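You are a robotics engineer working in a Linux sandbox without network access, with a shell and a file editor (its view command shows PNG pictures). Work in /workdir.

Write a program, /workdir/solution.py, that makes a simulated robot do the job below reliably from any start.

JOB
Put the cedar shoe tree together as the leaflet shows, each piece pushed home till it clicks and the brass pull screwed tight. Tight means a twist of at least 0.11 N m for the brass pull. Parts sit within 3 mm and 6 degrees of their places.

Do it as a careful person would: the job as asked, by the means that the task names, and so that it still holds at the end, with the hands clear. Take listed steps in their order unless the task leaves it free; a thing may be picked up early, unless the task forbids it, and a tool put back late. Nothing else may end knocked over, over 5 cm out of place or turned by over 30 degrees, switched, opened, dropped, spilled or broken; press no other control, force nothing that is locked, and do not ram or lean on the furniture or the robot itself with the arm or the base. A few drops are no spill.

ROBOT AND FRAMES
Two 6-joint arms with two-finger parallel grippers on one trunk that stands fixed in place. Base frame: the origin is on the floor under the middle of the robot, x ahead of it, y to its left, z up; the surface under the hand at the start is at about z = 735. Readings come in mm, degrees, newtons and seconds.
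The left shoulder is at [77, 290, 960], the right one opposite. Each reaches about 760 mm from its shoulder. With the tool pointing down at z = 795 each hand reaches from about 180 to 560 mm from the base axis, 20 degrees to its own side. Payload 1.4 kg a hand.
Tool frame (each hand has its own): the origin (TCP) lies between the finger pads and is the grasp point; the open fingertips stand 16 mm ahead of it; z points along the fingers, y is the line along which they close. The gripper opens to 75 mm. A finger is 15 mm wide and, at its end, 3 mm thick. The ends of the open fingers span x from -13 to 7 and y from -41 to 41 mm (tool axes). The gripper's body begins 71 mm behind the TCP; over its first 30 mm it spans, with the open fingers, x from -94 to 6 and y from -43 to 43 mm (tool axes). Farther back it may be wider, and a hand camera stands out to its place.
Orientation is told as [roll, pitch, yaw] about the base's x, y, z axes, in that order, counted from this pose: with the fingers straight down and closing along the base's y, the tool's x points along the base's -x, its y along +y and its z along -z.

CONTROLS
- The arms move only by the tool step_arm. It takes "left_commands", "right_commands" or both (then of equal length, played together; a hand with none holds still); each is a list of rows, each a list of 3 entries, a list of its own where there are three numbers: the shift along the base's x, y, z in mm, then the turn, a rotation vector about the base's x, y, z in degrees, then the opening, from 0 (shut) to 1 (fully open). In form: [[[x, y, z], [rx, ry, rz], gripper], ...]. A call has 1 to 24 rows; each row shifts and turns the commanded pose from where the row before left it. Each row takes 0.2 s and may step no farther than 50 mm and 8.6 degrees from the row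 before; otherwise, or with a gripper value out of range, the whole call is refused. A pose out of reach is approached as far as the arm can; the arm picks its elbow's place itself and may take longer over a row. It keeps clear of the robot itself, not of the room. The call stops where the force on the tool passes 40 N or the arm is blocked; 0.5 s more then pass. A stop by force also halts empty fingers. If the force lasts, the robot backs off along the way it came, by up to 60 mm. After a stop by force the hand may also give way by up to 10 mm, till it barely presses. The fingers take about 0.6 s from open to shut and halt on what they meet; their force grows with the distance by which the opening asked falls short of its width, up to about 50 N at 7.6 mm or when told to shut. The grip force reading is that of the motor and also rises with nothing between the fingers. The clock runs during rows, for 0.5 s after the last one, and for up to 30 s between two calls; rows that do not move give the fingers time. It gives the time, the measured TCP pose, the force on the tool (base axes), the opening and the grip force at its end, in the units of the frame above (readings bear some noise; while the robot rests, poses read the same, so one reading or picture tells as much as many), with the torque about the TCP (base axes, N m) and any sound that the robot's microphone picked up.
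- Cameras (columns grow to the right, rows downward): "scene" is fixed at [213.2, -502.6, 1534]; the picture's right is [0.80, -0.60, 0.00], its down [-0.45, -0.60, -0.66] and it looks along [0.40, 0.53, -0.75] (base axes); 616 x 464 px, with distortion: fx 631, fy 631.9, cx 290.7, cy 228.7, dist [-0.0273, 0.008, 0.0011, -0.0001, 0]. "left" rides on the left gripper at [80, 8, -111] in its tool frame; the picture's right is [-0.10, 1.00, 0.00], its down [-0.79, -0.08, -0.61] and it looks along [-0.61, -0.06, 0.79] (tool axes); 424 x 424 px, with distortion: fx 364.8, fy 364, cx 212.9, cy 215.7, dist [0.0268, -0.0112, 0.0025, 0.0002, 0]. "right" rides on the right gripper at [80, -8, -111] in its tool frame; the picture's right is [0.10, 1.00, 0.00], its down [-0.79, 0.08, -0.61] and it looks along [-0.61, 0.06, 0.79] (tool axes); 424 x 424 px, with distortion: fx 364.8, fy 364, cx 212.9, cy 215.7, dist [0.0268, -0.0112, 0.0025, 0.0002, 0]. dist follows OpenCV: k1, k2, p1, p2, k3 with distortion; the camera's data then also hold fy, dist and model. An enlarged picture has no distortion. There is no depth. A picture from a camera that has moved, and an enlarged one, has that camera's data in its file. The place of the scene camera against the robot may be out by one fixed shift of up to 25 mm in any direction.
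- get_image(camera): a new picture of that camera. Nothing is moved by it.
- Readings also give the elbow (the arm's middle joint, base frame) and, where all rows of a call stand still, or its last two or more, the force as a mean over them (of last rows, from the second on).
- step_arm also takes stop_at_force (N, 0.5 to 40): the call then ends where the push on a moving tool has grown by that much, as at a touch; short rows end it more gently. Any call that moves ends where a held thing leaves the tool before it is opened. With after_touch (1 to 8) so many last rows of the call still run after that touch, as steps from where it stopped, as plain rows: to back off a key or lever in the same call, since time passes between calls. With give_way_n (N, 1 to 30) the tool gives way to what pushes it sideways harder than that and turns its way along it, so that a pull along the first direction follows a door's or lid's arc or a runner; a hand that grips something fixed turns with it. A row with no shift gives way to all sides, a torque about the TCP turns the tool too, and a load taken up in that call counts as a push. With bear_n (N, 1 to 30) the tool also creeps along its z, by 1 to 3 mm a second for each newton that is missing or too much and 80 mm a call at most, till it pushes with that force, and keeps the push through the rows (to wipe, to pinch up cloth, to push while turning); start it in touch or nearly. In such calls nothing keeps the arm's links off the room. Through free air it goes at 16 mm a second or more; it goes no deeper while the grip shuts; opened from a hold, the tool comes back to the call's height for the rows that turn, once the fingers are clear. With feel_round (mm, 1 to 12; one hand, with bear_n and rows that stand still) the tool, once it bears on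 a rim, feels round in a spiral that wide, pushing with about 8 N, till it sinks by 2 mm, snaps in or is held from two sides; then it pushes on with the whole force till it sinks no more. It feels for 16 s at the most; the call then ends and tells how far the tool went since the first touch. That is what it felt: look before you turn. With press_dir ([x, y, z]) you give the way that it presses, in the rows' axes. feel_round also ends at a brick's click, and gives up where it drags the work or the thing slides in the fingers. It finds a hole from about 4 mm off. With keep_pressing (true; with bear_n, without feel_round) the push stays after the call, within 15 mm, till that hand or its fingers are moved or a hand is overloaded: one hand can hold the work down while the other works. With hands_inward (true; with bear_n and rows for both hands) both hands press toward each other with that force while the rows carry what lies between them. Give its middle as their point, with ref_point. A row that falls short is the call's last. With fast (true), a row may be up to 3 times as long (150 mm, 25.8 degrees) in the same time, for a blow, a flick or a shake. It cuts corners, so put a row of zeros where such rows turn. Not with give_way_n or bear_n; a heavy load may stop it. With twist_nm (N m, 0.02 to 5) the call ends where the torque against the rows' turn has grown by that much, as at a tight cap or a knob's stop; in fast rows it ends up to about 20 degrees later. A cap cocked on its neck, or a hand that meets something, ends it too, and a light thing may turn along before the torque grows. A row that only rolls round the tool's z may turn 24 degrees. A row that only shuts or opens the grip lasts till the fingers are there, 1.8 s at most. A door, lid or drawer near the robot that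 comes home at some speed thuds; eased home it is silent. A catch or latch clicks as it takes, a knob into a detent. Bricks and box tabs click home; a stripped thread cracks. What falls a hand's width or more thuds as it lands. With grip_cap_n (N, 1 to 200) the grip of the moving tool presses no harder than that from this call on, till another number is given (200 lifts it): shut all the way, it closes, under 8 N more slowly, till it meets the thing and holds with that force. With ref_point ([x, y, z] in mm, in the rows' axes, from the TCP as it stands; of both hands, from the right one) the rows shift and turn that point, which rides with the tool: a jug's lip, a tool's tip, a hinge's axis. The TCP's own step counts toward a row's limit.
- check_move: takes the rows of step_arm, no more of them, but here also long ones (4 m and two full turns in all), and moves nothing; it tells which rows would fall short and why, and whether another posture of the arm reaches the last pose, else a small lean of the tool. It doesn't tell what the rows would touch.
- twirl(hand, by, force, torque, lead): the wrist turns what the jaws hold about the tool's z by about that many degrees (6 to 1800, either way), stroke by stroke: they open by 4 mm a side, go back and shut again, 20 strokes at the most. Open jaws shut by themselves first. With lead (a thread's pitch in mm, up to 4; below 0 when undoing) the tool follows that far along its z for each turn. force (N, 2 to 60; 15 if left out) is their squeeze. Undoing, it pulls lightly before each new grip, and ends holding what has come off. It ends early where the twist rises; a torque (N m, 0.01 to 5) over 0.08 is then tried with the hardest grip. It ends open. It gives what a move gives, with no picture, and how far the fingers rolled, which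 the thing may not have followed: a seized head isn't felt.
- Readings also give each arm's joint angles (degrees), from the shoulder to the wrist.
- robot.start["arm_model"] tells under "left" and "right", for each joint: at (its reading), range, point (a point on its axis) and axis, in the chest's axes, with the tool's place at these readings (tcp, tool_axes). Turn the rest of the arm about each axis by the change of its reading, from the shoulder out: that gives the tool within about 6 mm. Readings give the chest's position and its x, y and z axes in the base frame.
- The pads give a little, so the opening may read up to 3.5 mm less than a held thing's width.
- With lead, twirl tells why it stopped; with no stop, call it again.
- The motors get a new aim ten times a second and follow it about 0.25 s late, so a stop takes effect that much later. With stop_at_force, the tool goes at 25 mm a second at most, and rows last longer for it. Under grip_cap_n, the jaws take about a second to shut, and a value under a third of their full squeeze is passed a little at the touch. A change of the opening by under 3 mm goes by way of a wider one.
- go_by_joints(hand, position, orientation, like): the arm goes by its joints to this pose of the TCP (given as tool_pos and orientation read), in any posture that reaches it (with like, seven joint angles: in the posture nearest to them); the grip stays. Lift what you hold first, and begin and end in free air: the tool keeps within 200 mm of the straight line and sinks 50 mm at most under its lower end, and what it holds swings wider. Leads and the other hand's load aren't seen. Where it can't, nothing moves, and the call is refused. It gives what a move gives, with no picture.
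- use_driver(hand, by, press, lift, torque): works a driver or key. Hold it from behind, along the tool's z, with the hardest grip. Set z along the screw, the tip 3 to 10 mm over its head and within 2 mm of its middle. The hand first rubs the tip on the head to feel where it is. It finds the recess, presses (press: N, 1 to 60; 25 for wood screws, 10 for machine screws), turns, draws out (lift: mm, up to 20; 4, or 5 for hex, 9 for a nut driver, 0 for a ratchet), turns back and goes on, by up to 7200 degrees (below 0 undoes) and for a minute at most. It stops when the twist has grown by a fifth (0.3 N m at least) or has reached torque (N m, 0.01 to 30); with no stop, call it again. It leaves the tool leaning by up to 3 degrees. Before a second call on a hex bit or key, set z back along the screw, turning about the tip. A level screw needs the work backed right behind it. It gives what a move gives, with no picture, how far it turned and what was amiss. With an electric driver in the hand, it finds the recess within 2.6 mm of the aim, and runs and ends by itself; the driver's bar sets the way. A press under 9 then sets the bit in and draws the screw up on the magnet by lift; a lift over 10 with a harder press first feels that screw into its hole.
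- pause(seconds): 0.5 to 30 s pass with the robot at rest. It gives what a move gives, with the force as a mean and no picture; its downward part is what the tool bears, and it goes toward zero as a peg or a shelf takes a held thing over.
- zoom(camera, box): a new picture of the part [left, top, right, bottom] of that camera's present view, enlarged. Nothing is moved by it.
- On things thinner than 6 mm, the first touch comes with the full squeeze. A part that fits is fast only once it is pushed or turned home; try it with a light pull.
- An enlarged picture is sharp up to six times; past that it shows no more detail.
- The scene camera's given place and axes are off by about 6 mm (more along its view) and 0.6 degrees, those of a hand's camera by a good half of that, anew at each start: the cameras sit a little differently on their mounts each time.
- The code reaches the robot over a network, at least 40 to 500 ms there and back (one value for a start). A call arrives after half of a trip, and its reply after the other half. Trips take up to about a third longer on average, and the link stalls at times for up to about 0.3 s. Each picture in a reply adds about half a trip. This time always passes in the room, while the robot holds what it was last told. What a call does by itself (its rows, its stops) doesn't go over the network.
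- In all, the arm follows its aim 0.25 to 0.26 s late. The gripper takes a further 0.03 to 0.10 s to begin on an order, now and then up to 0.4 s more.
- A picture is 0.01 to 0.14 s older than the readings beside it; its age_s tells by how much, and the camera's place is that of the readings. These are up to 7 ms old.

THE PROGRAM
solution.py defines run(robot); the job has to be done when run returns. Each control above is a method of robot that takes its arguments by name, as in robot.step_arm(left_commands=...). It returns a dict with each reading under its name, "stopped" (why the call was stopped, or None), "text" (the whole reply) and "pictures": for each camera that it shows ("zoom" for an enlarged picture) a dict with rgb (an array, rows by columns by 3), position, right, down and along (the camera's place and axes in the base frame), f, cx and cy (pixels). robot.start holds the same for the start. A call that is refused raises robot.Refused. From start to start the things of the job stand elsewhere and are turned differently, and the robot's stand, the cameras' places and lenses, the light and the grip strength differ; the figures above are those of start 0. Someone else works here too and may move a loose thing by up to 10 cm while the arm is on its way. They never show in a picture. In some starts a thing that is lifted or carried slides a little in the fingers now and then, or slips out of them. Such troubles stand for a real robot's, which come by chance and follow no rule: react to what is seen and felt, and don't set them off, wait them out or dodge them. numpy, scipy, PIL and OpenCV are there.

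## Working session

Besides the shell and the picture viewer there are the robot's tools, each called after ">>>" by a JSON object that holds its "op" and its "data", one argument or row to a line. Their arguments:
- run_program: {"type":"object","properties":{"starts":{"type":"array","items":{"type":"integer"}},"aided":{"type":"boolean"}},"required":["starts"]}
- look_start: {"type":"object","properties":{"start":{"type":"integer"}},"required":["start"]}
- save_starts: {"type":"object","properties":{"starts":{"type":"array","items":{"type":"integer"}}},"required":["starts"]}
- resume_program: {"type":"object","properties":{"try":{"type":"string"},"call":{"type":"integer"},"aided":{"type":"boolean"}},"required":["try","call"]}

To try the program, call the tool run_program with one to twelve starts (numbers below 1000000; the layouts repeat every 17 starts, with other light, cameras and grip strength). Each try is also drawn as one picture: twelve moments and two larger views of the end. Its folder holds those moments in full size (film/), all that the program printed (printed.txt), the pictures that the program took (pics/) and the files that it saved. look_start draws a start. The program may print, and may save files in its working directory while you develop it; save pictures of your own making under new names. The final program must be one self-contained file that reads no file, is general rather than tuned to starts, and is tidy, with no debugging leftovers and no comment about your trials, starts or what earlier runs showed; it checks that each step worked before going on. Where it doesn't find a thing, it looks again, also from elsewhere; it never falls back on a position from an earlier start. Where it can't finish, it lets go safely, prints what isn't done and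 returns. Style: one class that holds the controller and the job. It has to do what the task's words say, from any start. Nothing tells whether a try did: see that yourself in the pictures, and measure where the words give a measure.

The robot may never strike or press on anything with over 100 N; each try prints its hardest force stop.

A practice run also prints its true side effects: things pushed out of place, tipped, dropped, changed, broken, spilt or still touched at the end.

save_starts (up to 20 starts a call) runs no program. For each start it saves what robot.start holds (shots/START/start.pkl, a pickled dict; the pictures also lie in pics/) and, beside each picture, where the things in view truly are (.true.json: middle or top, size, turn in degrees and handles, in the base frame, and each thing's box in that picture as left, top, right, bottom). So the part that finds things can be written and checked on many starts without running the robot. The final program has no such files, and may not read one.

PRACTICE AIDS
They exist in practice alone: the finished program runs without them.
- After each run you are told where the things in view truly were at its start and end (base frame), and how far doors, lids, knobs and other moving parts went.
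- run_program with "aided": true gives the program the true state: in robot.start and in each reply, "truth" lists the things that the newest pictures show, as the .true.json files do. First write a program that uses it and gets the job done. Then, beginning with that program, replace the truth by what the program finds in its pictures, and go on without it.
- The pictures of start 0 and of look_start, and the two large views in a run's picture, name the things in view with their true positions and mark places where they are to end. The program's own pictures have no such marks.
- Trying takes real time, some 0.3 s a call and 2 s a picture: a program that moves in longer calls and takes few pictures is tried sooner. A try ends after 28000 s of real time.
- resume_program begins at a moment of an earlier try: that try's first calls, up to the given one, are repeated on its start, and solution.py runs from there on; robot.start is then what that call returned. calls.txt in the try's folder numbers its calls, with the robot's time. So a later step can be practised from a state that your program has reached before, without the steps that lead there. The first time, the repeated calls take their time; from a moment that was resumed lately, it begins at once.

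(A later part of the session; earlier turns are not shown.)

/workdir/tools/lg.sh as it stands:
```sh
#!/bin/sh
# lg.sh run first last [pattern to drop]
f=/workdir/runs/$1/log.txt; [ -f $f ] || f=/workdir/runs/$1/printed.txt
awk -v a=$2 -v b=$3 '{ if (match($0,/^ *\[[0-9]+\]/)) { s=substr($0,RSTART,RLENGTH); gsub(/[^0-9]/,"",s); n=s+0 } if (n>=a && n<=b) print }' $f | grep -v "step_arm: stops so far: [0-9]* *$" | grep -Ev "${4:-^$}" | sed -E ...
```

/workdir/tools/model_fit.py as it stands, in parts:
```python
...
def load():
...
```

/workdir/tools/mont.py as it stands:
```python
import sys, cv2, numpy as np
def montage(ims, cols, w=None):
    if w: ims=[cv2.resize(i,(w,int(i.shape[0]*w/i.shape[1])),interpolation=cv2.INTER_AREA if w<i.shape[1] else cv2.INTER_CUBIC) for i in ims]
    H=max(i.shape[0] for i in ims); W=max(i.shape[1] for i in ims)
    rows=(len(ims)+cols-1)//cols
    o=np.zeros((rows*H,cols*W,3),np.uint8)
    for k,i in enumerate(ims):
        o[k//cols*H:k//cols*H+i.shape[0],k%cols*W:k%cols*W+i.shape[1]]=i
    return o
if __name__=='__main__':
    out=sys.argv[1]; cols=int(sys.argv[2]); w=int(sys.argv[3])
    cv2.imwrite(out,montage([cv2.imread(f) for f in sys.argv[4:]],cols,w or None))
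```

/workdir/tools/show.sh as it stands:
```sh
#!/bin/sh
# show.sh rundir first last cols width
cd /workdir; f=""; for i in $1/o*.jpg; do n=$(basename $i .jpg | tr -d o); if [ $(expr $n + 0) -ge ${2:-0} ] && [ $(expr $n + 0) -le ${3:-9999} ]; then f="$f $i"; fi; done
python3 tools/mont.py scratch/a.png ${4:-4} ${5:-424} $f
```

View /workdir/scratch/a.png

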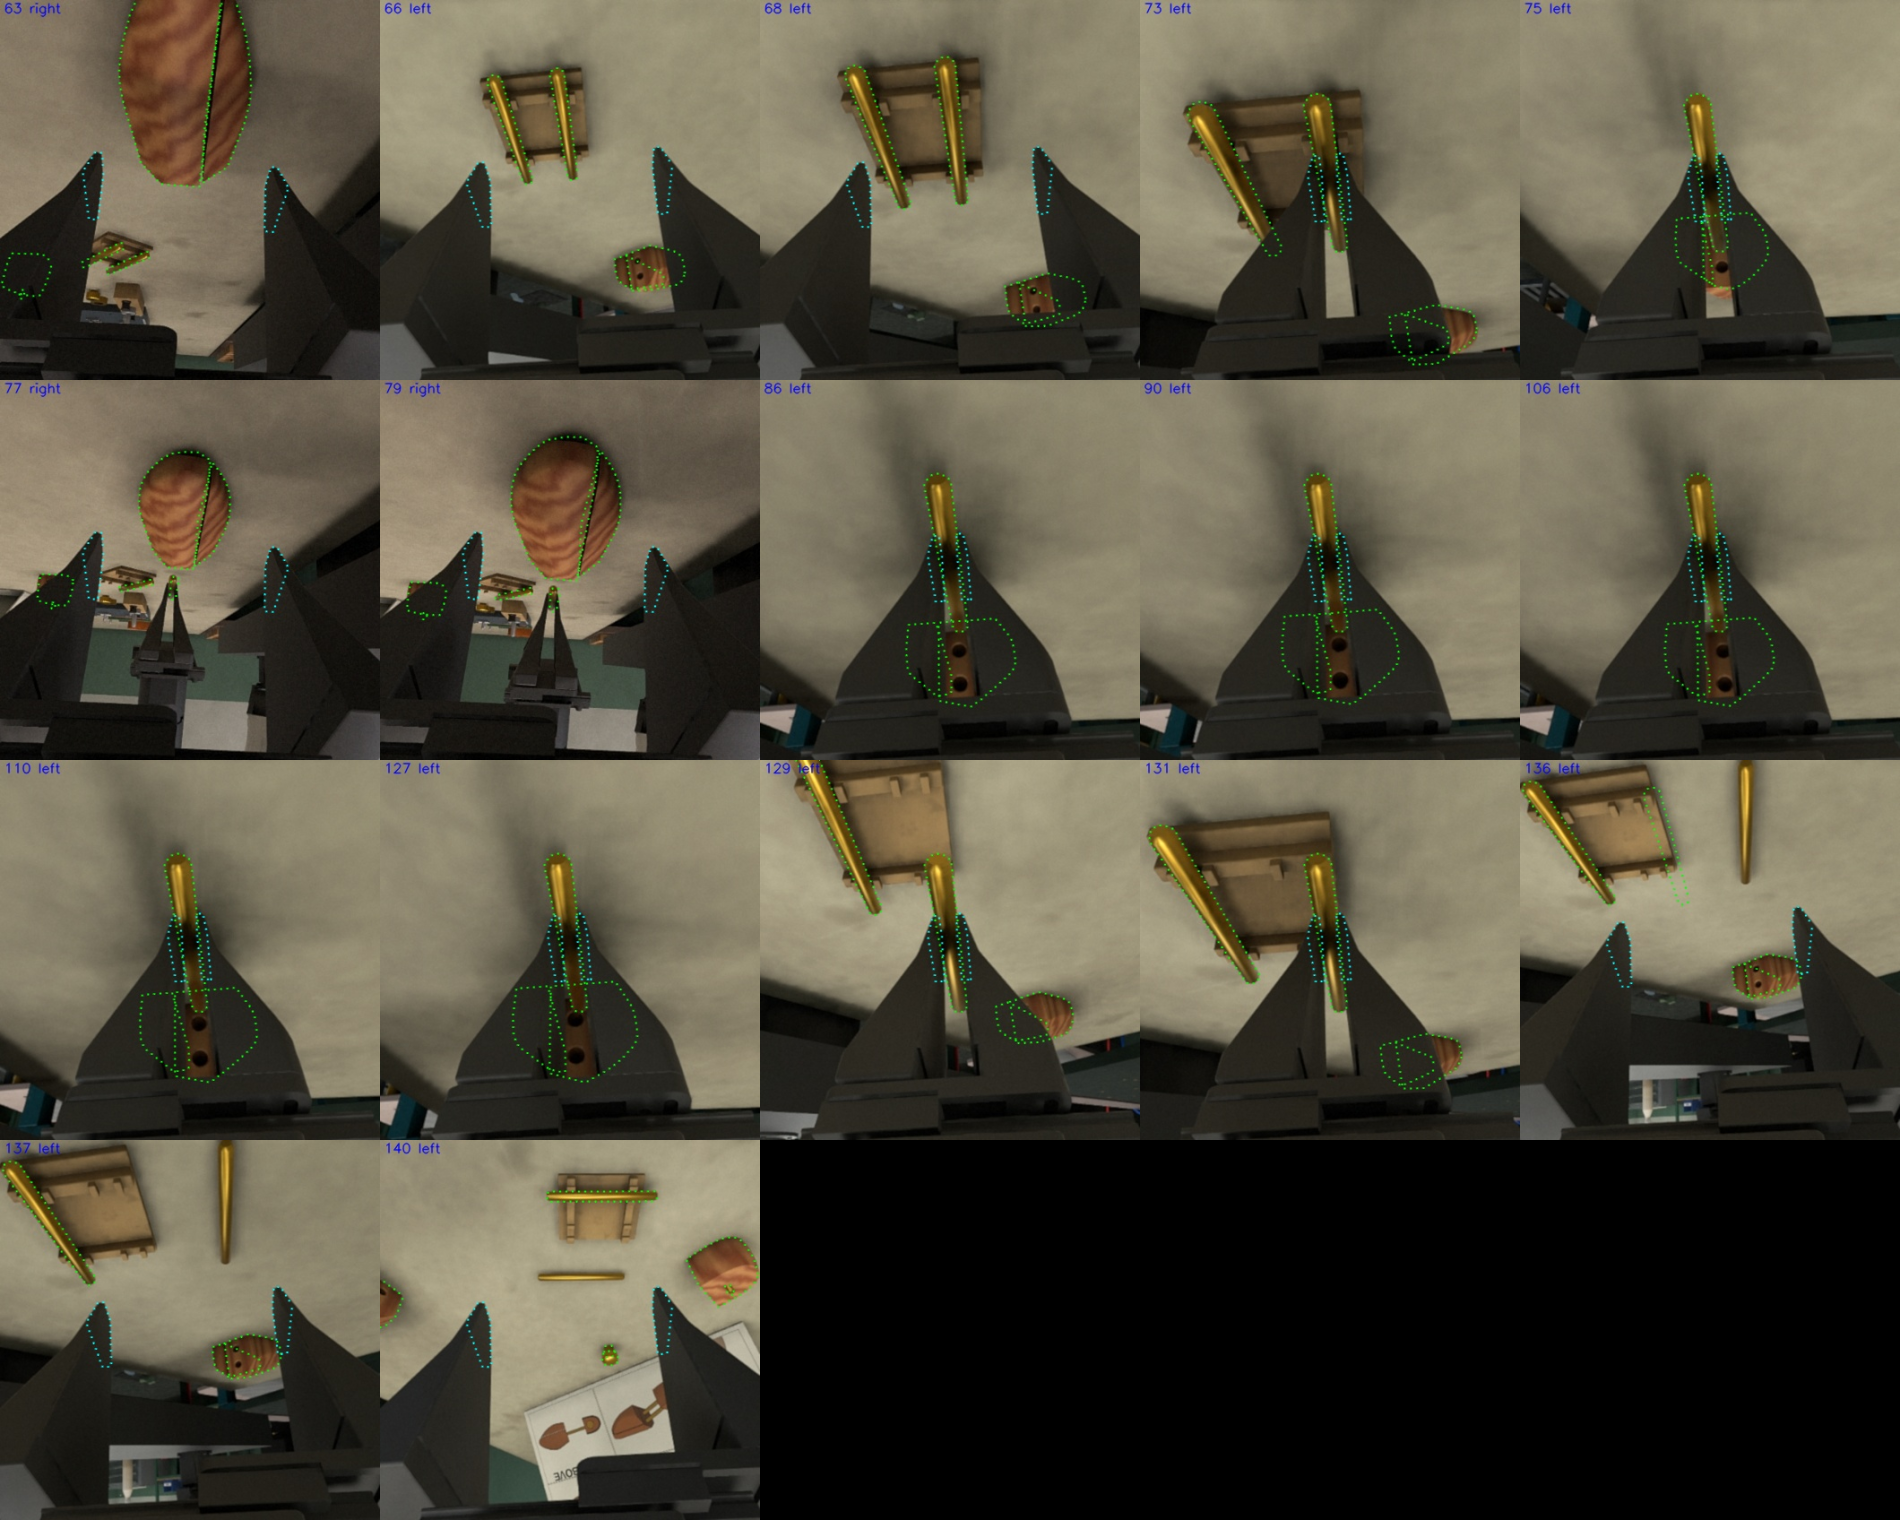

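```bash
cd /workdir; cat > scratch/t15.py <<'E'
import pickle,sys,numpy as np
np.set_printoptions(suppress=True,precision=1,linewidth=220)
log=pickle.load(open(f'runs/{sys.argv[1]}/log.pkl','rb'))
a,b=int(sys.argv[2]),int(sys.argv[3])
cmd={}
for n,(name,kw,out) in enumerate(log,1):
    if name!='step_arm': continue
    for h in ('left','right'):
        rows=kw.get(h+'_commands')
        if rows: cmd[h]=cmd.get(h,0)+np.sum([r[0] for r in rows],0)
    if a<=n<=b:
        print(n,out['t'],{k:(len(v),np.sum([r[0] for r in v],0)) if k.endswith('commands') else v for k,v in kw.items()})
        print('    L',out['left_tool_pos'],out['left_orientation'],out['left_force'],'sum',cmd.get('left'),'\n    R',out['right_tool_pos'],out['right_orientation'],out['right_force'],'sum',cmd.get('right'))
        if out['stopped']: print('   ',out['text'][:1500])
E
python3 scratch/t15.py 025_start6 119 128
```

```text
119 177.2 {'left_commands': (4, array([  3.2, -14.4,   7.6]))}
    L [287.9, -72.3, 758.4] [-2.0, -17.0, -87.9] [-0.7, 8.1, 0.5] sum [ -40.8 -330.5 -210.6] 
    R [290.7, -229.3, 767.7] [3.8, -36.2, 87.4] [-0.5, -3.2, 14.9] sum [  -9.9  194.7 -208.1]
120 178.7 {'left_commands': (4, array([-0.4, -9.1,  3.2]))}
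    L [288.1, -72.7, 758.5] [-1.9, -17.0, -87.9] [-0.2, 7.3, 1.3] sum [ -41.2 -339.6 -207.4] 
    R [290.7, -229.4, 767.7] [3.8, -36.2, 87.3] [-0.2, -4.1, 16.1] sum [  -9.9  194.7 -208.1]
121 180.1 {'left_commands': (4, array([  0.7, -11.5,   6.1]))}
    L [288.3, -73.4, 758.7] [-1.7, -17.1, -88.0] [0.9, 7.7, 0.2] sum [ -40.5 -351.1 -201.3] 
    R [290.8, -229.6, 767.7] [3.8, -36.2, 87.3] [-0.3, -3.4, 17.1] sum [  -9.9  194.7 -208.1]
122 182.0 {'left_commands': (4, array([  2.1, -14.3,   9.3]))}
    L [285.9, -58.1, 756.7] [-2.0, -13.1, -87.5] [1.0, -0.3, 0.2] sum [ -38.4 -365.4 -192. ] 
    R [292.3, -227.1, 770.1] [3.7, -37.3, 87.2] [0.7, 0.0, 0.3] sum [  -9.9  194.7 -208.1]
    t: 182.0
left_tool_pos: [285.9, -58.1, 756.7]
left_orientation: [-2.0, -13.1, -87.5]
left_force: [1.0, -0.3, 0.2]
left_mean force: [0.16, 11.6, 0.17]
left_ft_torque: [0.11, 0.02, 0.01]
left_finger_gap: 7.8
left_grip_force: 41.5
left_joint angles: [57.4, 45.8, 0.0, 92.4, 31.4, 81.7, -29.5]
left_elbow: [172.9, 124.1, 1143.9]
right_tool_pos: [292.3, -227.1, 770.1]
right_orientation: [3.7, -37.3, 87.2]
right_force: [0.7, 0.0, 0.3]
right_mean force: [-0.6, -4.31, 17.71]
right_ft_torque: [0.06, 0.0, 0.01]
right_finger_gap: 25.8
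right_grip_force: 0.1
right_joint angles: [1.7, 17.6, 0.0, 142.1, 21.5, 52.6, -87.1]
right_elbow: [160.0, -297.3, 1212.2]
left joints allow a turn about the tool's z of: [90.0, -150.0]
chest position: [-0.0, 0.0, 959.9]
chest axes: [[1.0, -0.0001, 0.0], [0.0001, 1.0, 0.0], [0.0, 0.0, 1.0]]
stops so far: 1
stopped in row 4 (left hand): the arm was blocked; the commanded pose is now the measured one
123 183.2 {'right_commands': (2, array([0., 0., 0.]))}
    L [288.9, -66.6, 757.3] [-1.6, -15.3, -87.7] [0.4, -0.4, 0.0] sum [ -38.4 -365.4 -192. ] 
    R [291.4, -228.8, 768.7] [3.7, -36.5, 87.2] [0.1, -0.4, 0.5] sum [  -9.9  194.7 -208.1]
124 185.3 {'right_commands': (7, array([ 21.6, -27.8,  66.2]))}
    L [289.0, -66.9, 757.4] [-1.6, -15.4, -87.7] [0.1, 1.0, -0.3] sum [ -38.4 -365.4 -192. ] 
    R [312.4, -256.8, 831.2] [-0.6, -40.2, 89.3] [-0.2, 0.5, -0.6] sum [  11.7  166.9 -141.9]
125 186.9 {'right_commands': (5, array([ 17.9, -33.1,  22.6]))}
    L [289.0, -67.1, 757.4] [-1.6, -15.4, -87.7] [0.6, -0.8, 0.0] sum [ -38.4 -365.4 -192. ] 
    R [330.9, -290.9, 855.8] [-5.0, -44.1, 91.7] [-1.9, 1.6, 0.1] sum [  29.6  133.8 -119.3]
126 191.5 {'right_commands': (20, array([-24.2,  -4.9,  99. ]))}
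    L [288.8, -67.5, 757.3] [-1.6, -15.5, -87.7] [0.1, 0.5, -0.5] sum [ -38.4 -365.4 -192. ] 
    R [306.8, -296.1, 953.2] [-4.0, -5.5, 1.0] [0.5, 0.1, -0.3] sum [  5.4 128.9 -20.3]
128 195.2 {'left_commands': (14, array([113.9, 184.9,  66.3]))}
    L [401.2, 109.4, 826.4] [1.3, -21.3, -125.9] [-0.9, -0.2, -0.2] sum [  75.5 -180.5 -125.7] 
    R [306.8, -296.0, 953.7] [-4.0, -5.6, 1.0] [0.7, 0.1, 0.1] sum [  5.4 128.9 -20.3]
```

```bash
cd /workdir; W=130 tools/lg.sh 025_start3 109 170 "move (left|right) to"; tools/mont.py scratch/a.png 5 380 $(for n in 112 114 119 121 123 125 132 136 147 151 160 164; do ls runs/025_start3/o$n.jpg 2>/dev/null; done) 2>/dev/null || tools/show.sh runs/025_start3 109 168 5 380
```

```text
[109] CHECKPOINT second_tube t 167.6
[109] PICK left second tube
[111] track left second tube: True q=[0.73, 0.84] shown=1.00 n=143 [-3.5 2. -2.1 -0.2 0.3 0.4] 
[111] track left brass pull: True q=[0.98] shown=0.72 n=42 [4.8 3.6 -0.9 0.2 -0.1 0.6] 
[113] track left second tube: True q=[0.89] shown=1.00 n=147 [0.7 -1.6 0.1 0. -0.1 -0.3] 
[113] track left brass pull: True q=[1.0] shown=0.74 n=51 [0.1 0.3 -0.4 0.1 0. 0.] 
[116] gap left 0 -> 7.8 force 43.4
[117] track left second tube held: True q=[0.78, 0.81] shown=0.61 n=81 [0.5 -0.2 -0.1 -0. -0.1 -0.4] 
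[119] track left second tube held: True q=[0.96] shown=0.51 n=67 [0. 0. 0.2 0. 0.2 0.1] 
[119] track left brass pull: True q=[0.91] shown=0.71 n=78 [-2.3 -3.3 2.3 -0.2 -0.1 -0.3] 
[121] track right toe block: True q=[0.77, 0.78] shown=0.55 n=192 [-0.3 -0.1 0.1 -0.2 0. -0.5] vs truth [-0.7 2. 0.] 
[121] track right heel block: True q=[1.0] shown=0.60 n=52 [0.6 1.5 -0.3 -0. -0.1 -0.1] vs truth [2.1 3.8 0.] 
[121] track right second tube held: None q=[0.49] shown=0.75 n=24 
[121] track right brass pull: True q=[1.0] shown=0.58 n=43 [0.2 -0.3 0. -0. -0. 0.] 
[123] track right toe block: True q=[0.82, 0.82] shown=0.55 n=228 [-0.7 -0.5 0.1 -0. 0. 0.2] vs truth [-1.3 2.7 0.] 
[123] track right heel block: True q=[0.99] shown=0.57 n=54 [-0.8 -1.1 0.8 0.1 0.1 0.2] vs truth [2. 3.8 0.] 
[123] track right second tube held: None q=[0.39] shown=0.79 n=27 
[123] track right brass pull: True q=[0.96] shown=0.71 n=61 [-0. -0.2 -0. 0. -0. 0.] 
[129] track left second tube held: True q=[0.97] shown=0.46 n=60 [0.1 -0. 0. -0. 0. 0.] 
[129] track left toe block: None q=[0.7] shown=0.03 n=12 
[129] track left toe block: None q=[0.0] shown=0.23 n=11 
[129] track left brass pull: True q=[0.9] shown=0.60 n=70 [-0.4 0.6 0.7 -0. 0.1 0.1] 
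[131] track left second tube held: True q=[0.96] shown=0.39 n=51 [0.1 -0. -0. -0. -0. 0.] 
[131] track left brass pull: True q=[0.93] shown=0.45 n=53 [-0.5 0.2 0.5 -0. 0. 0.1] 
[132] thrust 4.0 0.0 -> [-21.5 -0. 0.4 -0.1 0. -0.1] F [-0.5, 0.9, -0.9]
[133] thrust 4.0 0.0 -> [-18.2 -0.5 -0. -0.2 0. -0.1] F [-0.3, 1.5, -0.2]
[134] thrust 4.0 0.0 -> [-18. -1.1 -0.8 -0.4 0.8 0.1] F [-0.7, 1.3, 0.2]
[135] thrust 4.0 1.5 -> [-17.2 -1. -0.2 -0.5 0.7 0.] F [0.0, 3.6, 0.4]
[136] thrust 4.0 3.0 -> [-16.5 -1.2 0.3 -0.6 0.9 0.1] F [-0.6, 5.4, 1.0]
[137] thrust 4.0 4.5 -> [-16. -1.3 0.1 -0.4 0.6 0.1] F [0.6, 4.9, -0.2]
[138] thrust 0.0 0.0 -> [-18.8 0.6 -1.2 -0.1 0.5 0.1] F [1.0, -1.6, -0.5]
[142] track left second tube held: True q=[0.96] shown=0.45 n=59 [0. -0. 0. -0. -0. -0.] 
[142] track left toe block: None q=[0.0] shown=0.03 n=12 
[142] track left toe block: None q=[0.0] shown=0.19 n=9 
[142] track left brass pull: True q=[0.87] shown=0.57 n=67 [0. 0.6 0.1 -0. 0.1 0.1] 
[146] track left second tube held: True q=[0.97] shown=0.38 n=50 [0. 0. -0. -0. 0. 0.] 
[146] track left brass pull: True q=[0.93] shown=0.43 n=51 [-0.5 0.1 0.1 -0. 0.1 0.] 
[147] thrust 4.0 0.0 -> [-20.4 0. 0.5 0. -0.1 0.2] F [-0.3, 2.1, 0.4]
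[148] thrust 4.0 0.0 -> [-17.7 -0.7 0.5 -0.2 0.3 0.2] F [-1.0, 1.9, -0.4]
[149] thrust 4.0 0.0 -> [-17.1 -1. -0.8 -0.4 0.9 0.1] F [-1.1, 3.2, 1.0]
[150] thrust 4.0 1.5 -> [-16.7 -1.4 -0.7 -0.3 0.7 0.3] F [2.3, 1.0, -1.7]
[151] thrust 4.0 3.0 -> [-16.2 -1.4 -1. -0.3 0.7 -0.] F [-0.4, 4.7, -0.5]
[152] thrust 4.0 4.5 -> [-15.3 -1.2 -0.3 -0.3 0.9 -0.] F [-1.3, 7.2, 0.7]
[153] thrust 0.0 0.0 -> [-18.9 1.1 -0.8 -0.1 0.9 0.2] F [-0.4, -1.6, -0.1]
[157] track left second tube held: True q=[0.97] shown=0.45 n=59 [-0. 0. 0. -0. 0. 0.] 
[157] track left toe block: None q=[0.8] shown=0.03 n=13 
[157] track left toe block: None q=[0.0] shown=0.17 n=8 
[157] track left brass pull: True q=[0.84] shown=0.61 n=71 [-0. 0.2 0.2 -0.1 0.1 0.1] 
[160] track left second tube held: True q=[0.98] shown=0.36 n=47 [0. 0. -0. -0. -0. 0.] 
[160] track left brass pull: True q=[0.92] shown=0.42 n=49 [1.4 1. 0.4 -0. -0. 0.2] 
[161] thrust 4.0 0.0 -> [-19.6 0.1 0.9 -0.1 -0.2 0.] F [-1.0, 1.7, 0.0]
[162] thrust 4.0 0.0 -> [-17. -1.1 0.1 -0.2 0. 0.1] F [-0.9, 2.5, -0.3]
[163] thrust 4.0 0.0 -> [-16.7 -1.2 -0.7 -0.4 0.4 0.1] F [-0.8, 1.4, 0.5]
[164] thrust 4.0 1.5 -> [-16.1 -1.8 0.1 -0.4 0.8 0.3] F [-0.1, 2.5, 0.8]
[165] thrust 4.0 3.0 -> [-15.4 -1.5 -0. -0.3 0.7 0.1] F [-0.4, 5.3, 0.3]
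[166] thrust 4.0 4.5 -> [-14.6 -1.8 0.4 -0.5 0.9 0.3] F [-0.5, 6.4, -0.5]
[167] thrust 0.0 0.0 -> [-17.9 0.4 -1.7 -0.2 0.7 0.2] F [0.1, -1.0, 0.3]
Trouble with the second tube: the second tube does not go home.
[168] RECOVER
[169] gap right 36.8 -> 36.9 force 0.0
```

View /workdir/scratch/a.png

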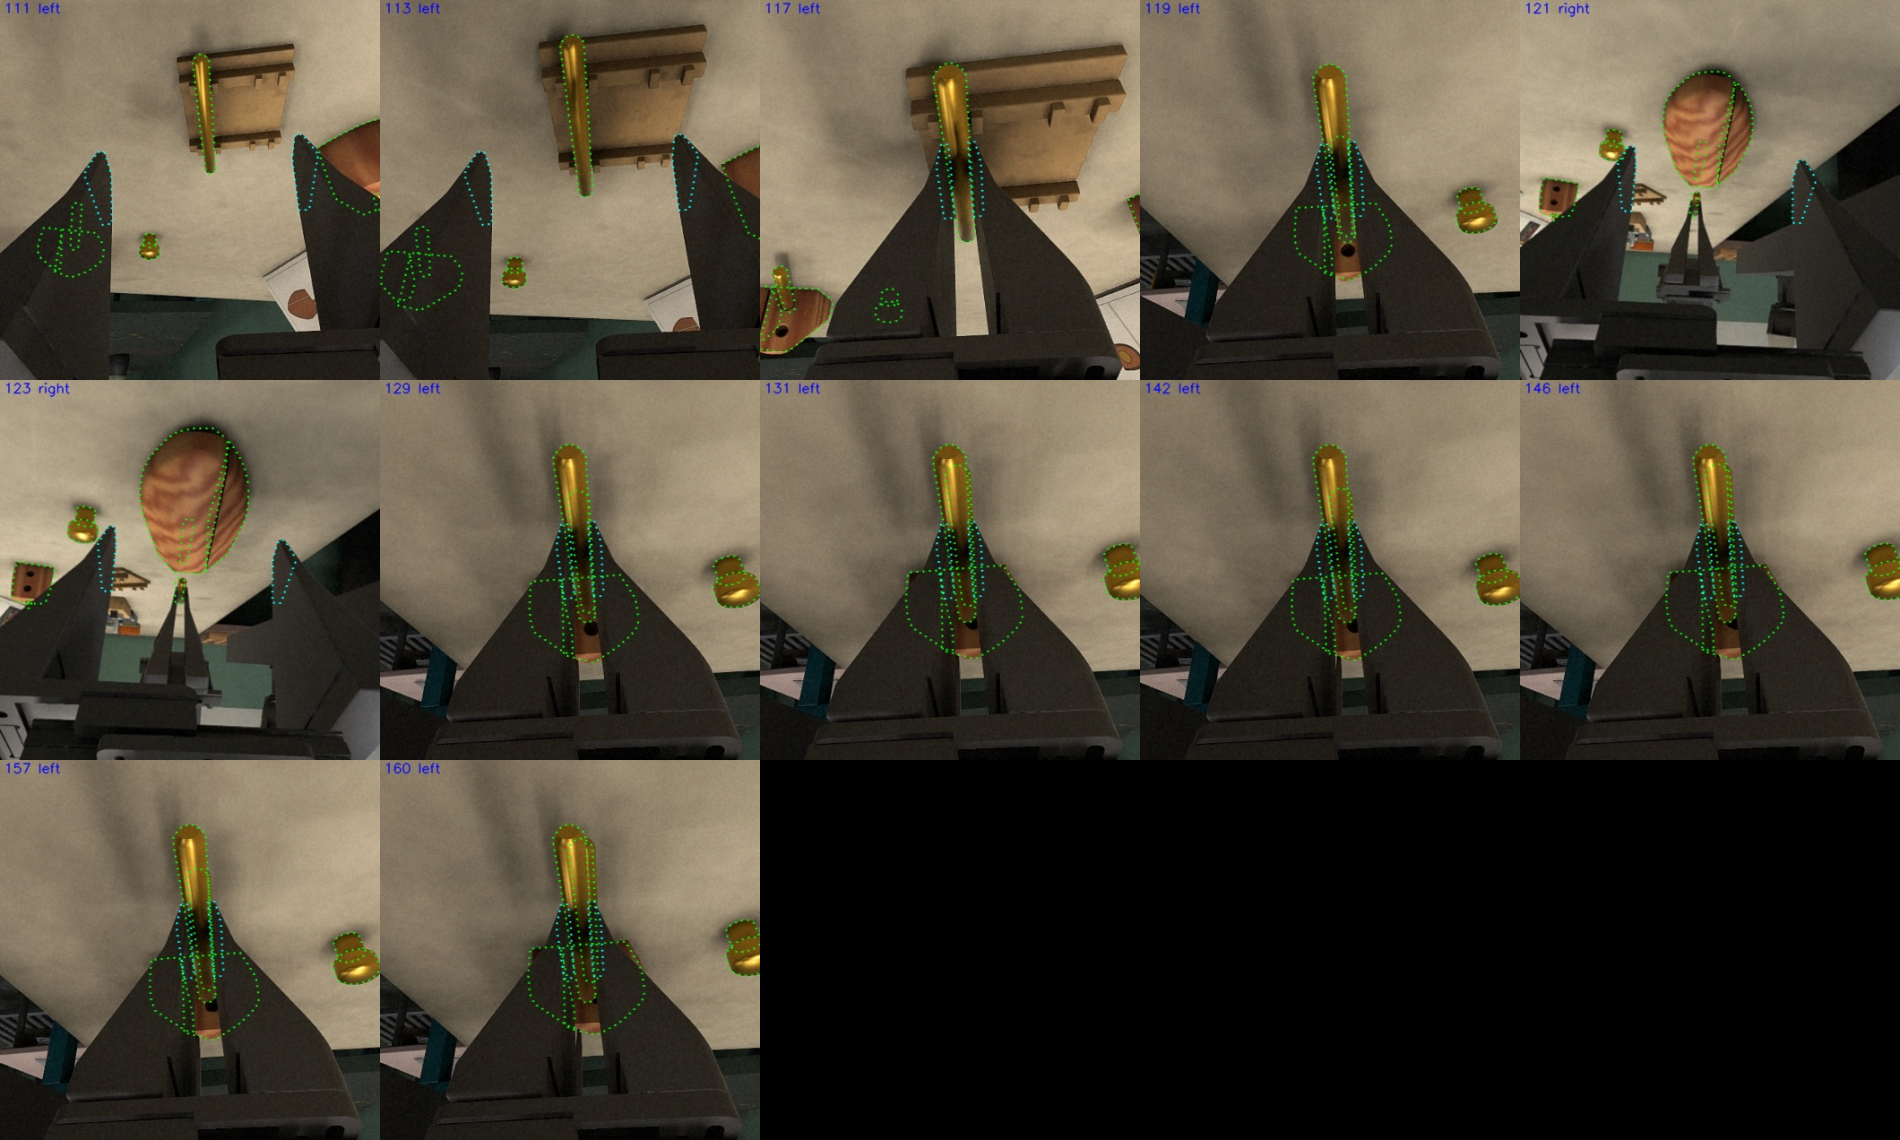

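```bash
cd /workdir; for s in 5 8 10; do echo == $s; grep "CHECKPOINT\|Trouble\|RECOVER\|PICK\|PUT\|blocked\|out of reach" runs/025_start$s/printed.txt | cut -c1-140; done; W=170 tools/lg.sh 025_start11 110 124
```

```text
== 5
[5] CHECKPOINT side_wing t 8.8
[5] PICK right side wing
[53] CHECKPOINT first_tube t 81.0
[53] PICK right toe block
[63] PUT toe block [ 304. -100.  735.] -74
[72] PICK left first tube
[116] CHECKPOINT second_tube t 185.5
[116] PICK left second tube
[161] CHECKPOINT heel_block t 255.9
[161] PICK left heel block
Trouble with the heel block: the toe block is not to be found.
[188] RECOVER
[189] PUT heel block [517.8  93.3 735. ] -92
Trouble with the heel block: the toe block is not to be found.
[224] RECOVER
Trouble with the heel block: the toe block is not to be found.
[250] RECOVER
Trouble with the heel block: the toe block is not to be found.
[276] RECOVER
Trouble with the heel block: the toe block is not to be found.
[302] RECOVER
    raise Trouble(f"the {thing.name} is not to be found")
[302] CHECKPOINT end t 488.4
== 8
[8] CHECKPOINT side_wing t 16.5
[8] PICK right toe block
[18] PUT toe block [304. -80. 735.] -90
[27] PICK right side wing
Trouble with the side wing: the side wing does not go onto its pins.
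[57] RECOVER
[61] PICK right side wing
Trouble with the side wing: the side wing could not be gripped.
[73] RECOVER
Trouble with the side wing: the side wing is not where it should be.
[90] RECOVER
Trouble with the side wing: the side wing is not to be found.
[116] RECOVER
Trouble with the side wing: the side wing is not to be found.
[142] RECOVER
    raise Trouble(f"the {thing.name} is not to be found")
[142] CHECKPOINT end t 247.6
== 10
[5] CHECKPOINT side_wing t 9.1
[5] PICK right side wing
Trouble with the side wing: the side wing does not click.
[53] RECOVER
[69] CHECKPOINT first_tube t 120.1
[69] PICK right toe block
[79] PUT toe block [ 256. -160.  735.] -82
[88] PICK left first tube
Trouble with the first tube: the toe block is out of reach.
[100] RECOVER
[101] PUT first tube [355.1 -52.8 753. ] -83
[113] PICK left first tube
Trouble with the first tube: the toe block is out of reach.
[124] RECOVER
[125] PUT first tube [355.5 -53.1 753. ] -83
[137] PICK left first tube
Trouble with the first tube: the toe block is out of reach.
[150] RECOVER
[151] PUT first tube [354.8 -54.9 753. ] -83
[163] PICK left first tube
Trouble with the first tube: the toe block is out of reach.
[176] RECOVER
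    raise Trouble(f"the {thing.name} is out of reach")
RuntimeError: the toe block is out of reach
[176] CHECKPOINT end t 301.4
[110] move right to [298.6 -300. 940.9] miss [0.2 1. -1.2 0.3 -0.1 0.2]
[110] CHECKPOINT second_tube t 214.8
[110] PICK left second tube
[111] move left to [529.6 43.7 840.5] miss [1.9 -0.6 4.8 0. -0.5 0.1]
[112] track left second tube: True q=[0.72, 0.73] shown=1.00 n=134 [-1.6 -2. -1.7 -0.4 0.1 -0.1] 
[113] move left to [529. 1.5 797.5] miss [2.9 -2.5 5.1 -0.8 -0.8 -0.4]
[114] track left second tube: True q=[0.88] shown=1.00 n=146 [1. 2.3 1.6 0.4 -0.2 -0.1] 
[114] track left brass pull: True q=[0.93] shown=0.42 n=45 [0.4 0.7 -0.5 0. 0.2 0.3] 
[115] move left to [529.9 -1.8 792.8] miss [-1.8 0.6 -3.2 0.3 0.4 -0.]
[118] move left to [531.2 -13.9 760.] miss [-1.8 -0.3 0.7 -0.3 0.1 -0.2]
[119] gap left 0 -> 7.6 force 42.4
[120] track left second tube held: True q=[0.81, 0.94] shown=0.61 n=77 [2.6 0.1 0.2 0. -0.3 0.6] 
[120] track left brass pull: True q=[0.91] shown=0.71 n=82 [2.6 -0.3 1.7 -0.3 -0.2 0.2] 
 [121] step_arm: stops so far: 1 | stopped in row 16 (left hand): the arm was blocked
Trouble with the second tube: stopped in row 16 (left hand): the arm was blocked
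[121] RECOVER
[122] track left second tube held: True q=[0.95] shown=0.60 n=76 [-0.4 -0.2 0.3 -0. 0.1 -0.4] 
[122] track left toe block: False q=[0.0] shown=0.22 n=73 
[122] detect left toe block: False 
[122] PUT second tube [531. -27.4 753.] -95
 [123] step_arm: left hand out of reach, approached as far as the arm can: row 9 (row 9: the arm can't take that pose from this posture; short by 3.0 mm and 0.0 degrees) 
[123] move left to [532.5 -11.9 810.1] miss [-23.8 3.6 2. 0.3 0.4 0.7]
[124] track left second tube held: True q=[0.97] shown=0.61 n=77 [-0.2 -0.1 -0. -0. 0.3 -0.2] 
[124] track left toe block: False q=[0.0] shown=0.12 n=68 
[124] detect left toe block: False 
[124] track left brass pull: False q=[0.0] shown=0.39 n=46 
[124] detect left brass pull: False 
```

```bash
cd /workdir; python3 scratch/t15.py 025_start11 119 123 | cut -c1-200; python3 - <<'E'
import pickle
log=pickle.load(open('/workdir/runs/025_start11/log.pkl','rb'))
for r in log[120][1]['left_commands']: print(r)
E
W=150 tools/lg.sh 025_start5 161 192 "move (left|right) to"; tools/show.sh runs/025_start5 161 190 5 380
```

```text
119 230.4 {'left_commands': (1, array([0., 0., 0.])), 'grip_cap_n': 45}
    L [516.5, 0.0, 758.1] [1.1, -17.0, -94.8] [4.3, -2.0, 1.6] sum [ 196.3  -84.6 -207. ] 
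    R [290.0, -288.7, 938.0] [1.1, -2.9, -2.8] [-0.6, 0.3, 0.1] sum [  -2.4 -127.2  -62.8]
121 236.1 {'left_commands': (16, array([-223. ,   53.4,   63.3]))}
    L [280.2, 65.8, 807.8] [-3.5, -13.9, -89.0] [-2.4, 2.6, -0.9] sum [ -26.7  -31.2 -143.7] 
    R [290.1, -288.4, 938.0] [1.2, -2.9, -2.7] [-0.6, 0.7, -0.2] sum [  -2.4 -127.2  -62.8]
    t: 236.1
left_tool_pos: [280.2, 65.8, 807.8]
left_orientation: [-3.5, -13.9, -89.0]
left_force: [-2.4, 2.6, -0.9]
left_mean force: [-1.32, 1.01, -0.74]
left_ft_torque: [-0.03, -0.04, -0.02]
left_finger_gap: 7.6
left_grip_force: 42.9
left_joint angles: [45.8, 22.0, 0.0, 118.8, 31.3, 78.0, -42.8]
left_elbow: [143.0, 215.2, 1205.1]
right_tool_pos: [290.1, -288.4, 938.0]
right_orientation: [1.2, -2.9, -2.7]
right_force: [-0.6, 0.7, -0.2]
right_mean force: [-0.53, 0.1, -0.5]
right_ft_torque: [0.0, 0.01, 0.02]
right_finger_gap: 26.6
right_grip_force: 0.1
right_joint angles: [1.4, -1.5, 0.0, 115.2, 63.3, 89.0, 4.1]
right_elbow: [73.0, -299.9, 1224.0]
left joints allow a turn about the tool's z of: [70.0, -170.0]
chest position: [0.0, 0.0, 960.1]
chest axes: [[1.0, 0.0, 0.0], [0.0, 1.0, 0.0], [0.0, 0.0, 1.0]]
stops so far: 1
stopped in row 16 (left hand): the arm was blocked; the commanded pose is now the measured one
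123 239.7 {'left_commands': (13, array([226.6, -52.5,  -8.1]))}
    L [499.4, 4.9, 810.8] [-3.2, -16.8, -92.7] [-2.3, 1.4, 1.6] sum [ 199.9  -83.7 -151.8] 
    R [290.1, -288.4, 938.0] [1.2, -2.9, -2.7] [-0.7, 0.2, 0.1] sum [  -2.4 -127.2  -62.8]
[[0.6, -0.1, 24.7], [0.03, -0.44, -0.06], 0.0]
[[-1.3, 0.8, 14.7], [0.36, 0.55, 0.04], 0.0]
[[-0.8, 0.2, 26.0], [-0.48, -0.79, 0.18], 0.0]
[[-27.6, -0.7, -1.1], [0.4, 0.45, 0.12], 0.0]
[[-28.2, 1.0, -0.2], [0.09, 0.13, 0.31], 0.0]
[[-27.8, 0.8, -0.2], [0.11, 0.12, 0.3], 0.0]
[[-27.6, 0.8, -0.1], [0.1, 0.11, 0.31], 0.0]
[[-27.3, 0.8, -0.2], [0.1, 0.1, 0.3], 0.0]
[[-27.2, 0.8, -0.1], [0.11, 0.07, 0.31], 0.0]
[[-27.1, 0.8, -0.2], [0.1, 0.06, 0.3], 0.0]
[[-26.8, 0.7, -0.1], [0.1, 0.04, 0.31], 0.0]
[[0.1, 24.0, 0.0], [-0.15, 1.22, 1.11], 0.0]
[[-1.1, 17.2, 0.1], [0.02, 0.83, 0.89], 0.0]
[[-0.9, 6.3, 0.0], [0.14, 0.41, 0.3], 0.0]
[[-0.0, 0.0, 0.0], [-0.0, -0.0, 0.0], 0.0]
[[-0.0, 0.0, 0.0], [-0.0, -0.0, 0.0], 0.0]
[161] CHECKPOINT heel_block t 255.9
[161] PICK left heel block
[163] track left heel block: True q=[0.91] shown=0.97 n=196 [-2.2 -4. -3.5 -0.6 0.1 -0.] vs truth [4.1 5.7 0.] 
[165] track left heel block: True q=[0.91] shown=0.97 n=203 [1.3 0.1 0.5 0. -0.1 -0.1] vs truth [4.2 5.6 0.] 
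[168] gap left 0 -> 51.0 force 35.8
[169] track left heel block held: True q=[0.79, 0.78] shown=0.88 n=181 [2.1 -0.2 0.9 0.2 0. 0.3] vs truth [3.9 4.4 0.6] 
[171] track left heel block held: True q=[0.76, 0.76] shown=0.88 n=181 [0. -0. 0.1 0. -0.2 -0.] vs truth [3.7 -0.1 0.7] 
[173] track right toe block: False q=[0.55, 0.53] shown=0.69 n=271 
[173] detect right toe block: False 
[173] track right heel block held: None q=[0.78] shown=0.71 n=65 
[176] track right heel block held: None q=[0.0] shown=0.00 n=0 
[178] track right heel block held: None q=[0.0] shown=0.00 n=0 
[178] track right brass pull: True q=[0.98] shown=0.62 n=48 [-2.3 -0.4 -1.4 0. 0.3 -0.1] 
[180] track right heel block held: None q=[0.0] shown=0.00 n=0 
[180] track right brass pull: True q=[1.0] shown=0.61 n=43 [-0.1 -2.5 -1.7 -0.1 0.1 -0.1] 
[182] track right heel block held: None q=[0.0] shown=0.00 n=0 
[184] track right heel block held: None q=[0.0] shown=0.00 n=0 
[186] track right heel block held: None q=[0.0] shown=0.00 n=0 
[188] track right heel block held: None q=[0.0] shown=0.00 n=0 
Trouble with the heel block: the toe block is not to be found.
[188] RECOVER
[189] track left heel block held: True q=[0.76, 0.76] shown=0.89 n=184 [0.1 -0.1 0. -0.1 -0.1 -0.] vs truth [-2.1 5.6 -0.7] 
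[189] PUT heel block [517.8 93.3 735.] -92
[191] track left heel block held: True q=[0.78, 0.78] shown=0.88 n=181 [0. 0. -0.1 0. 0. 0.] vs truth [3.6 5.7 1.1] 
```

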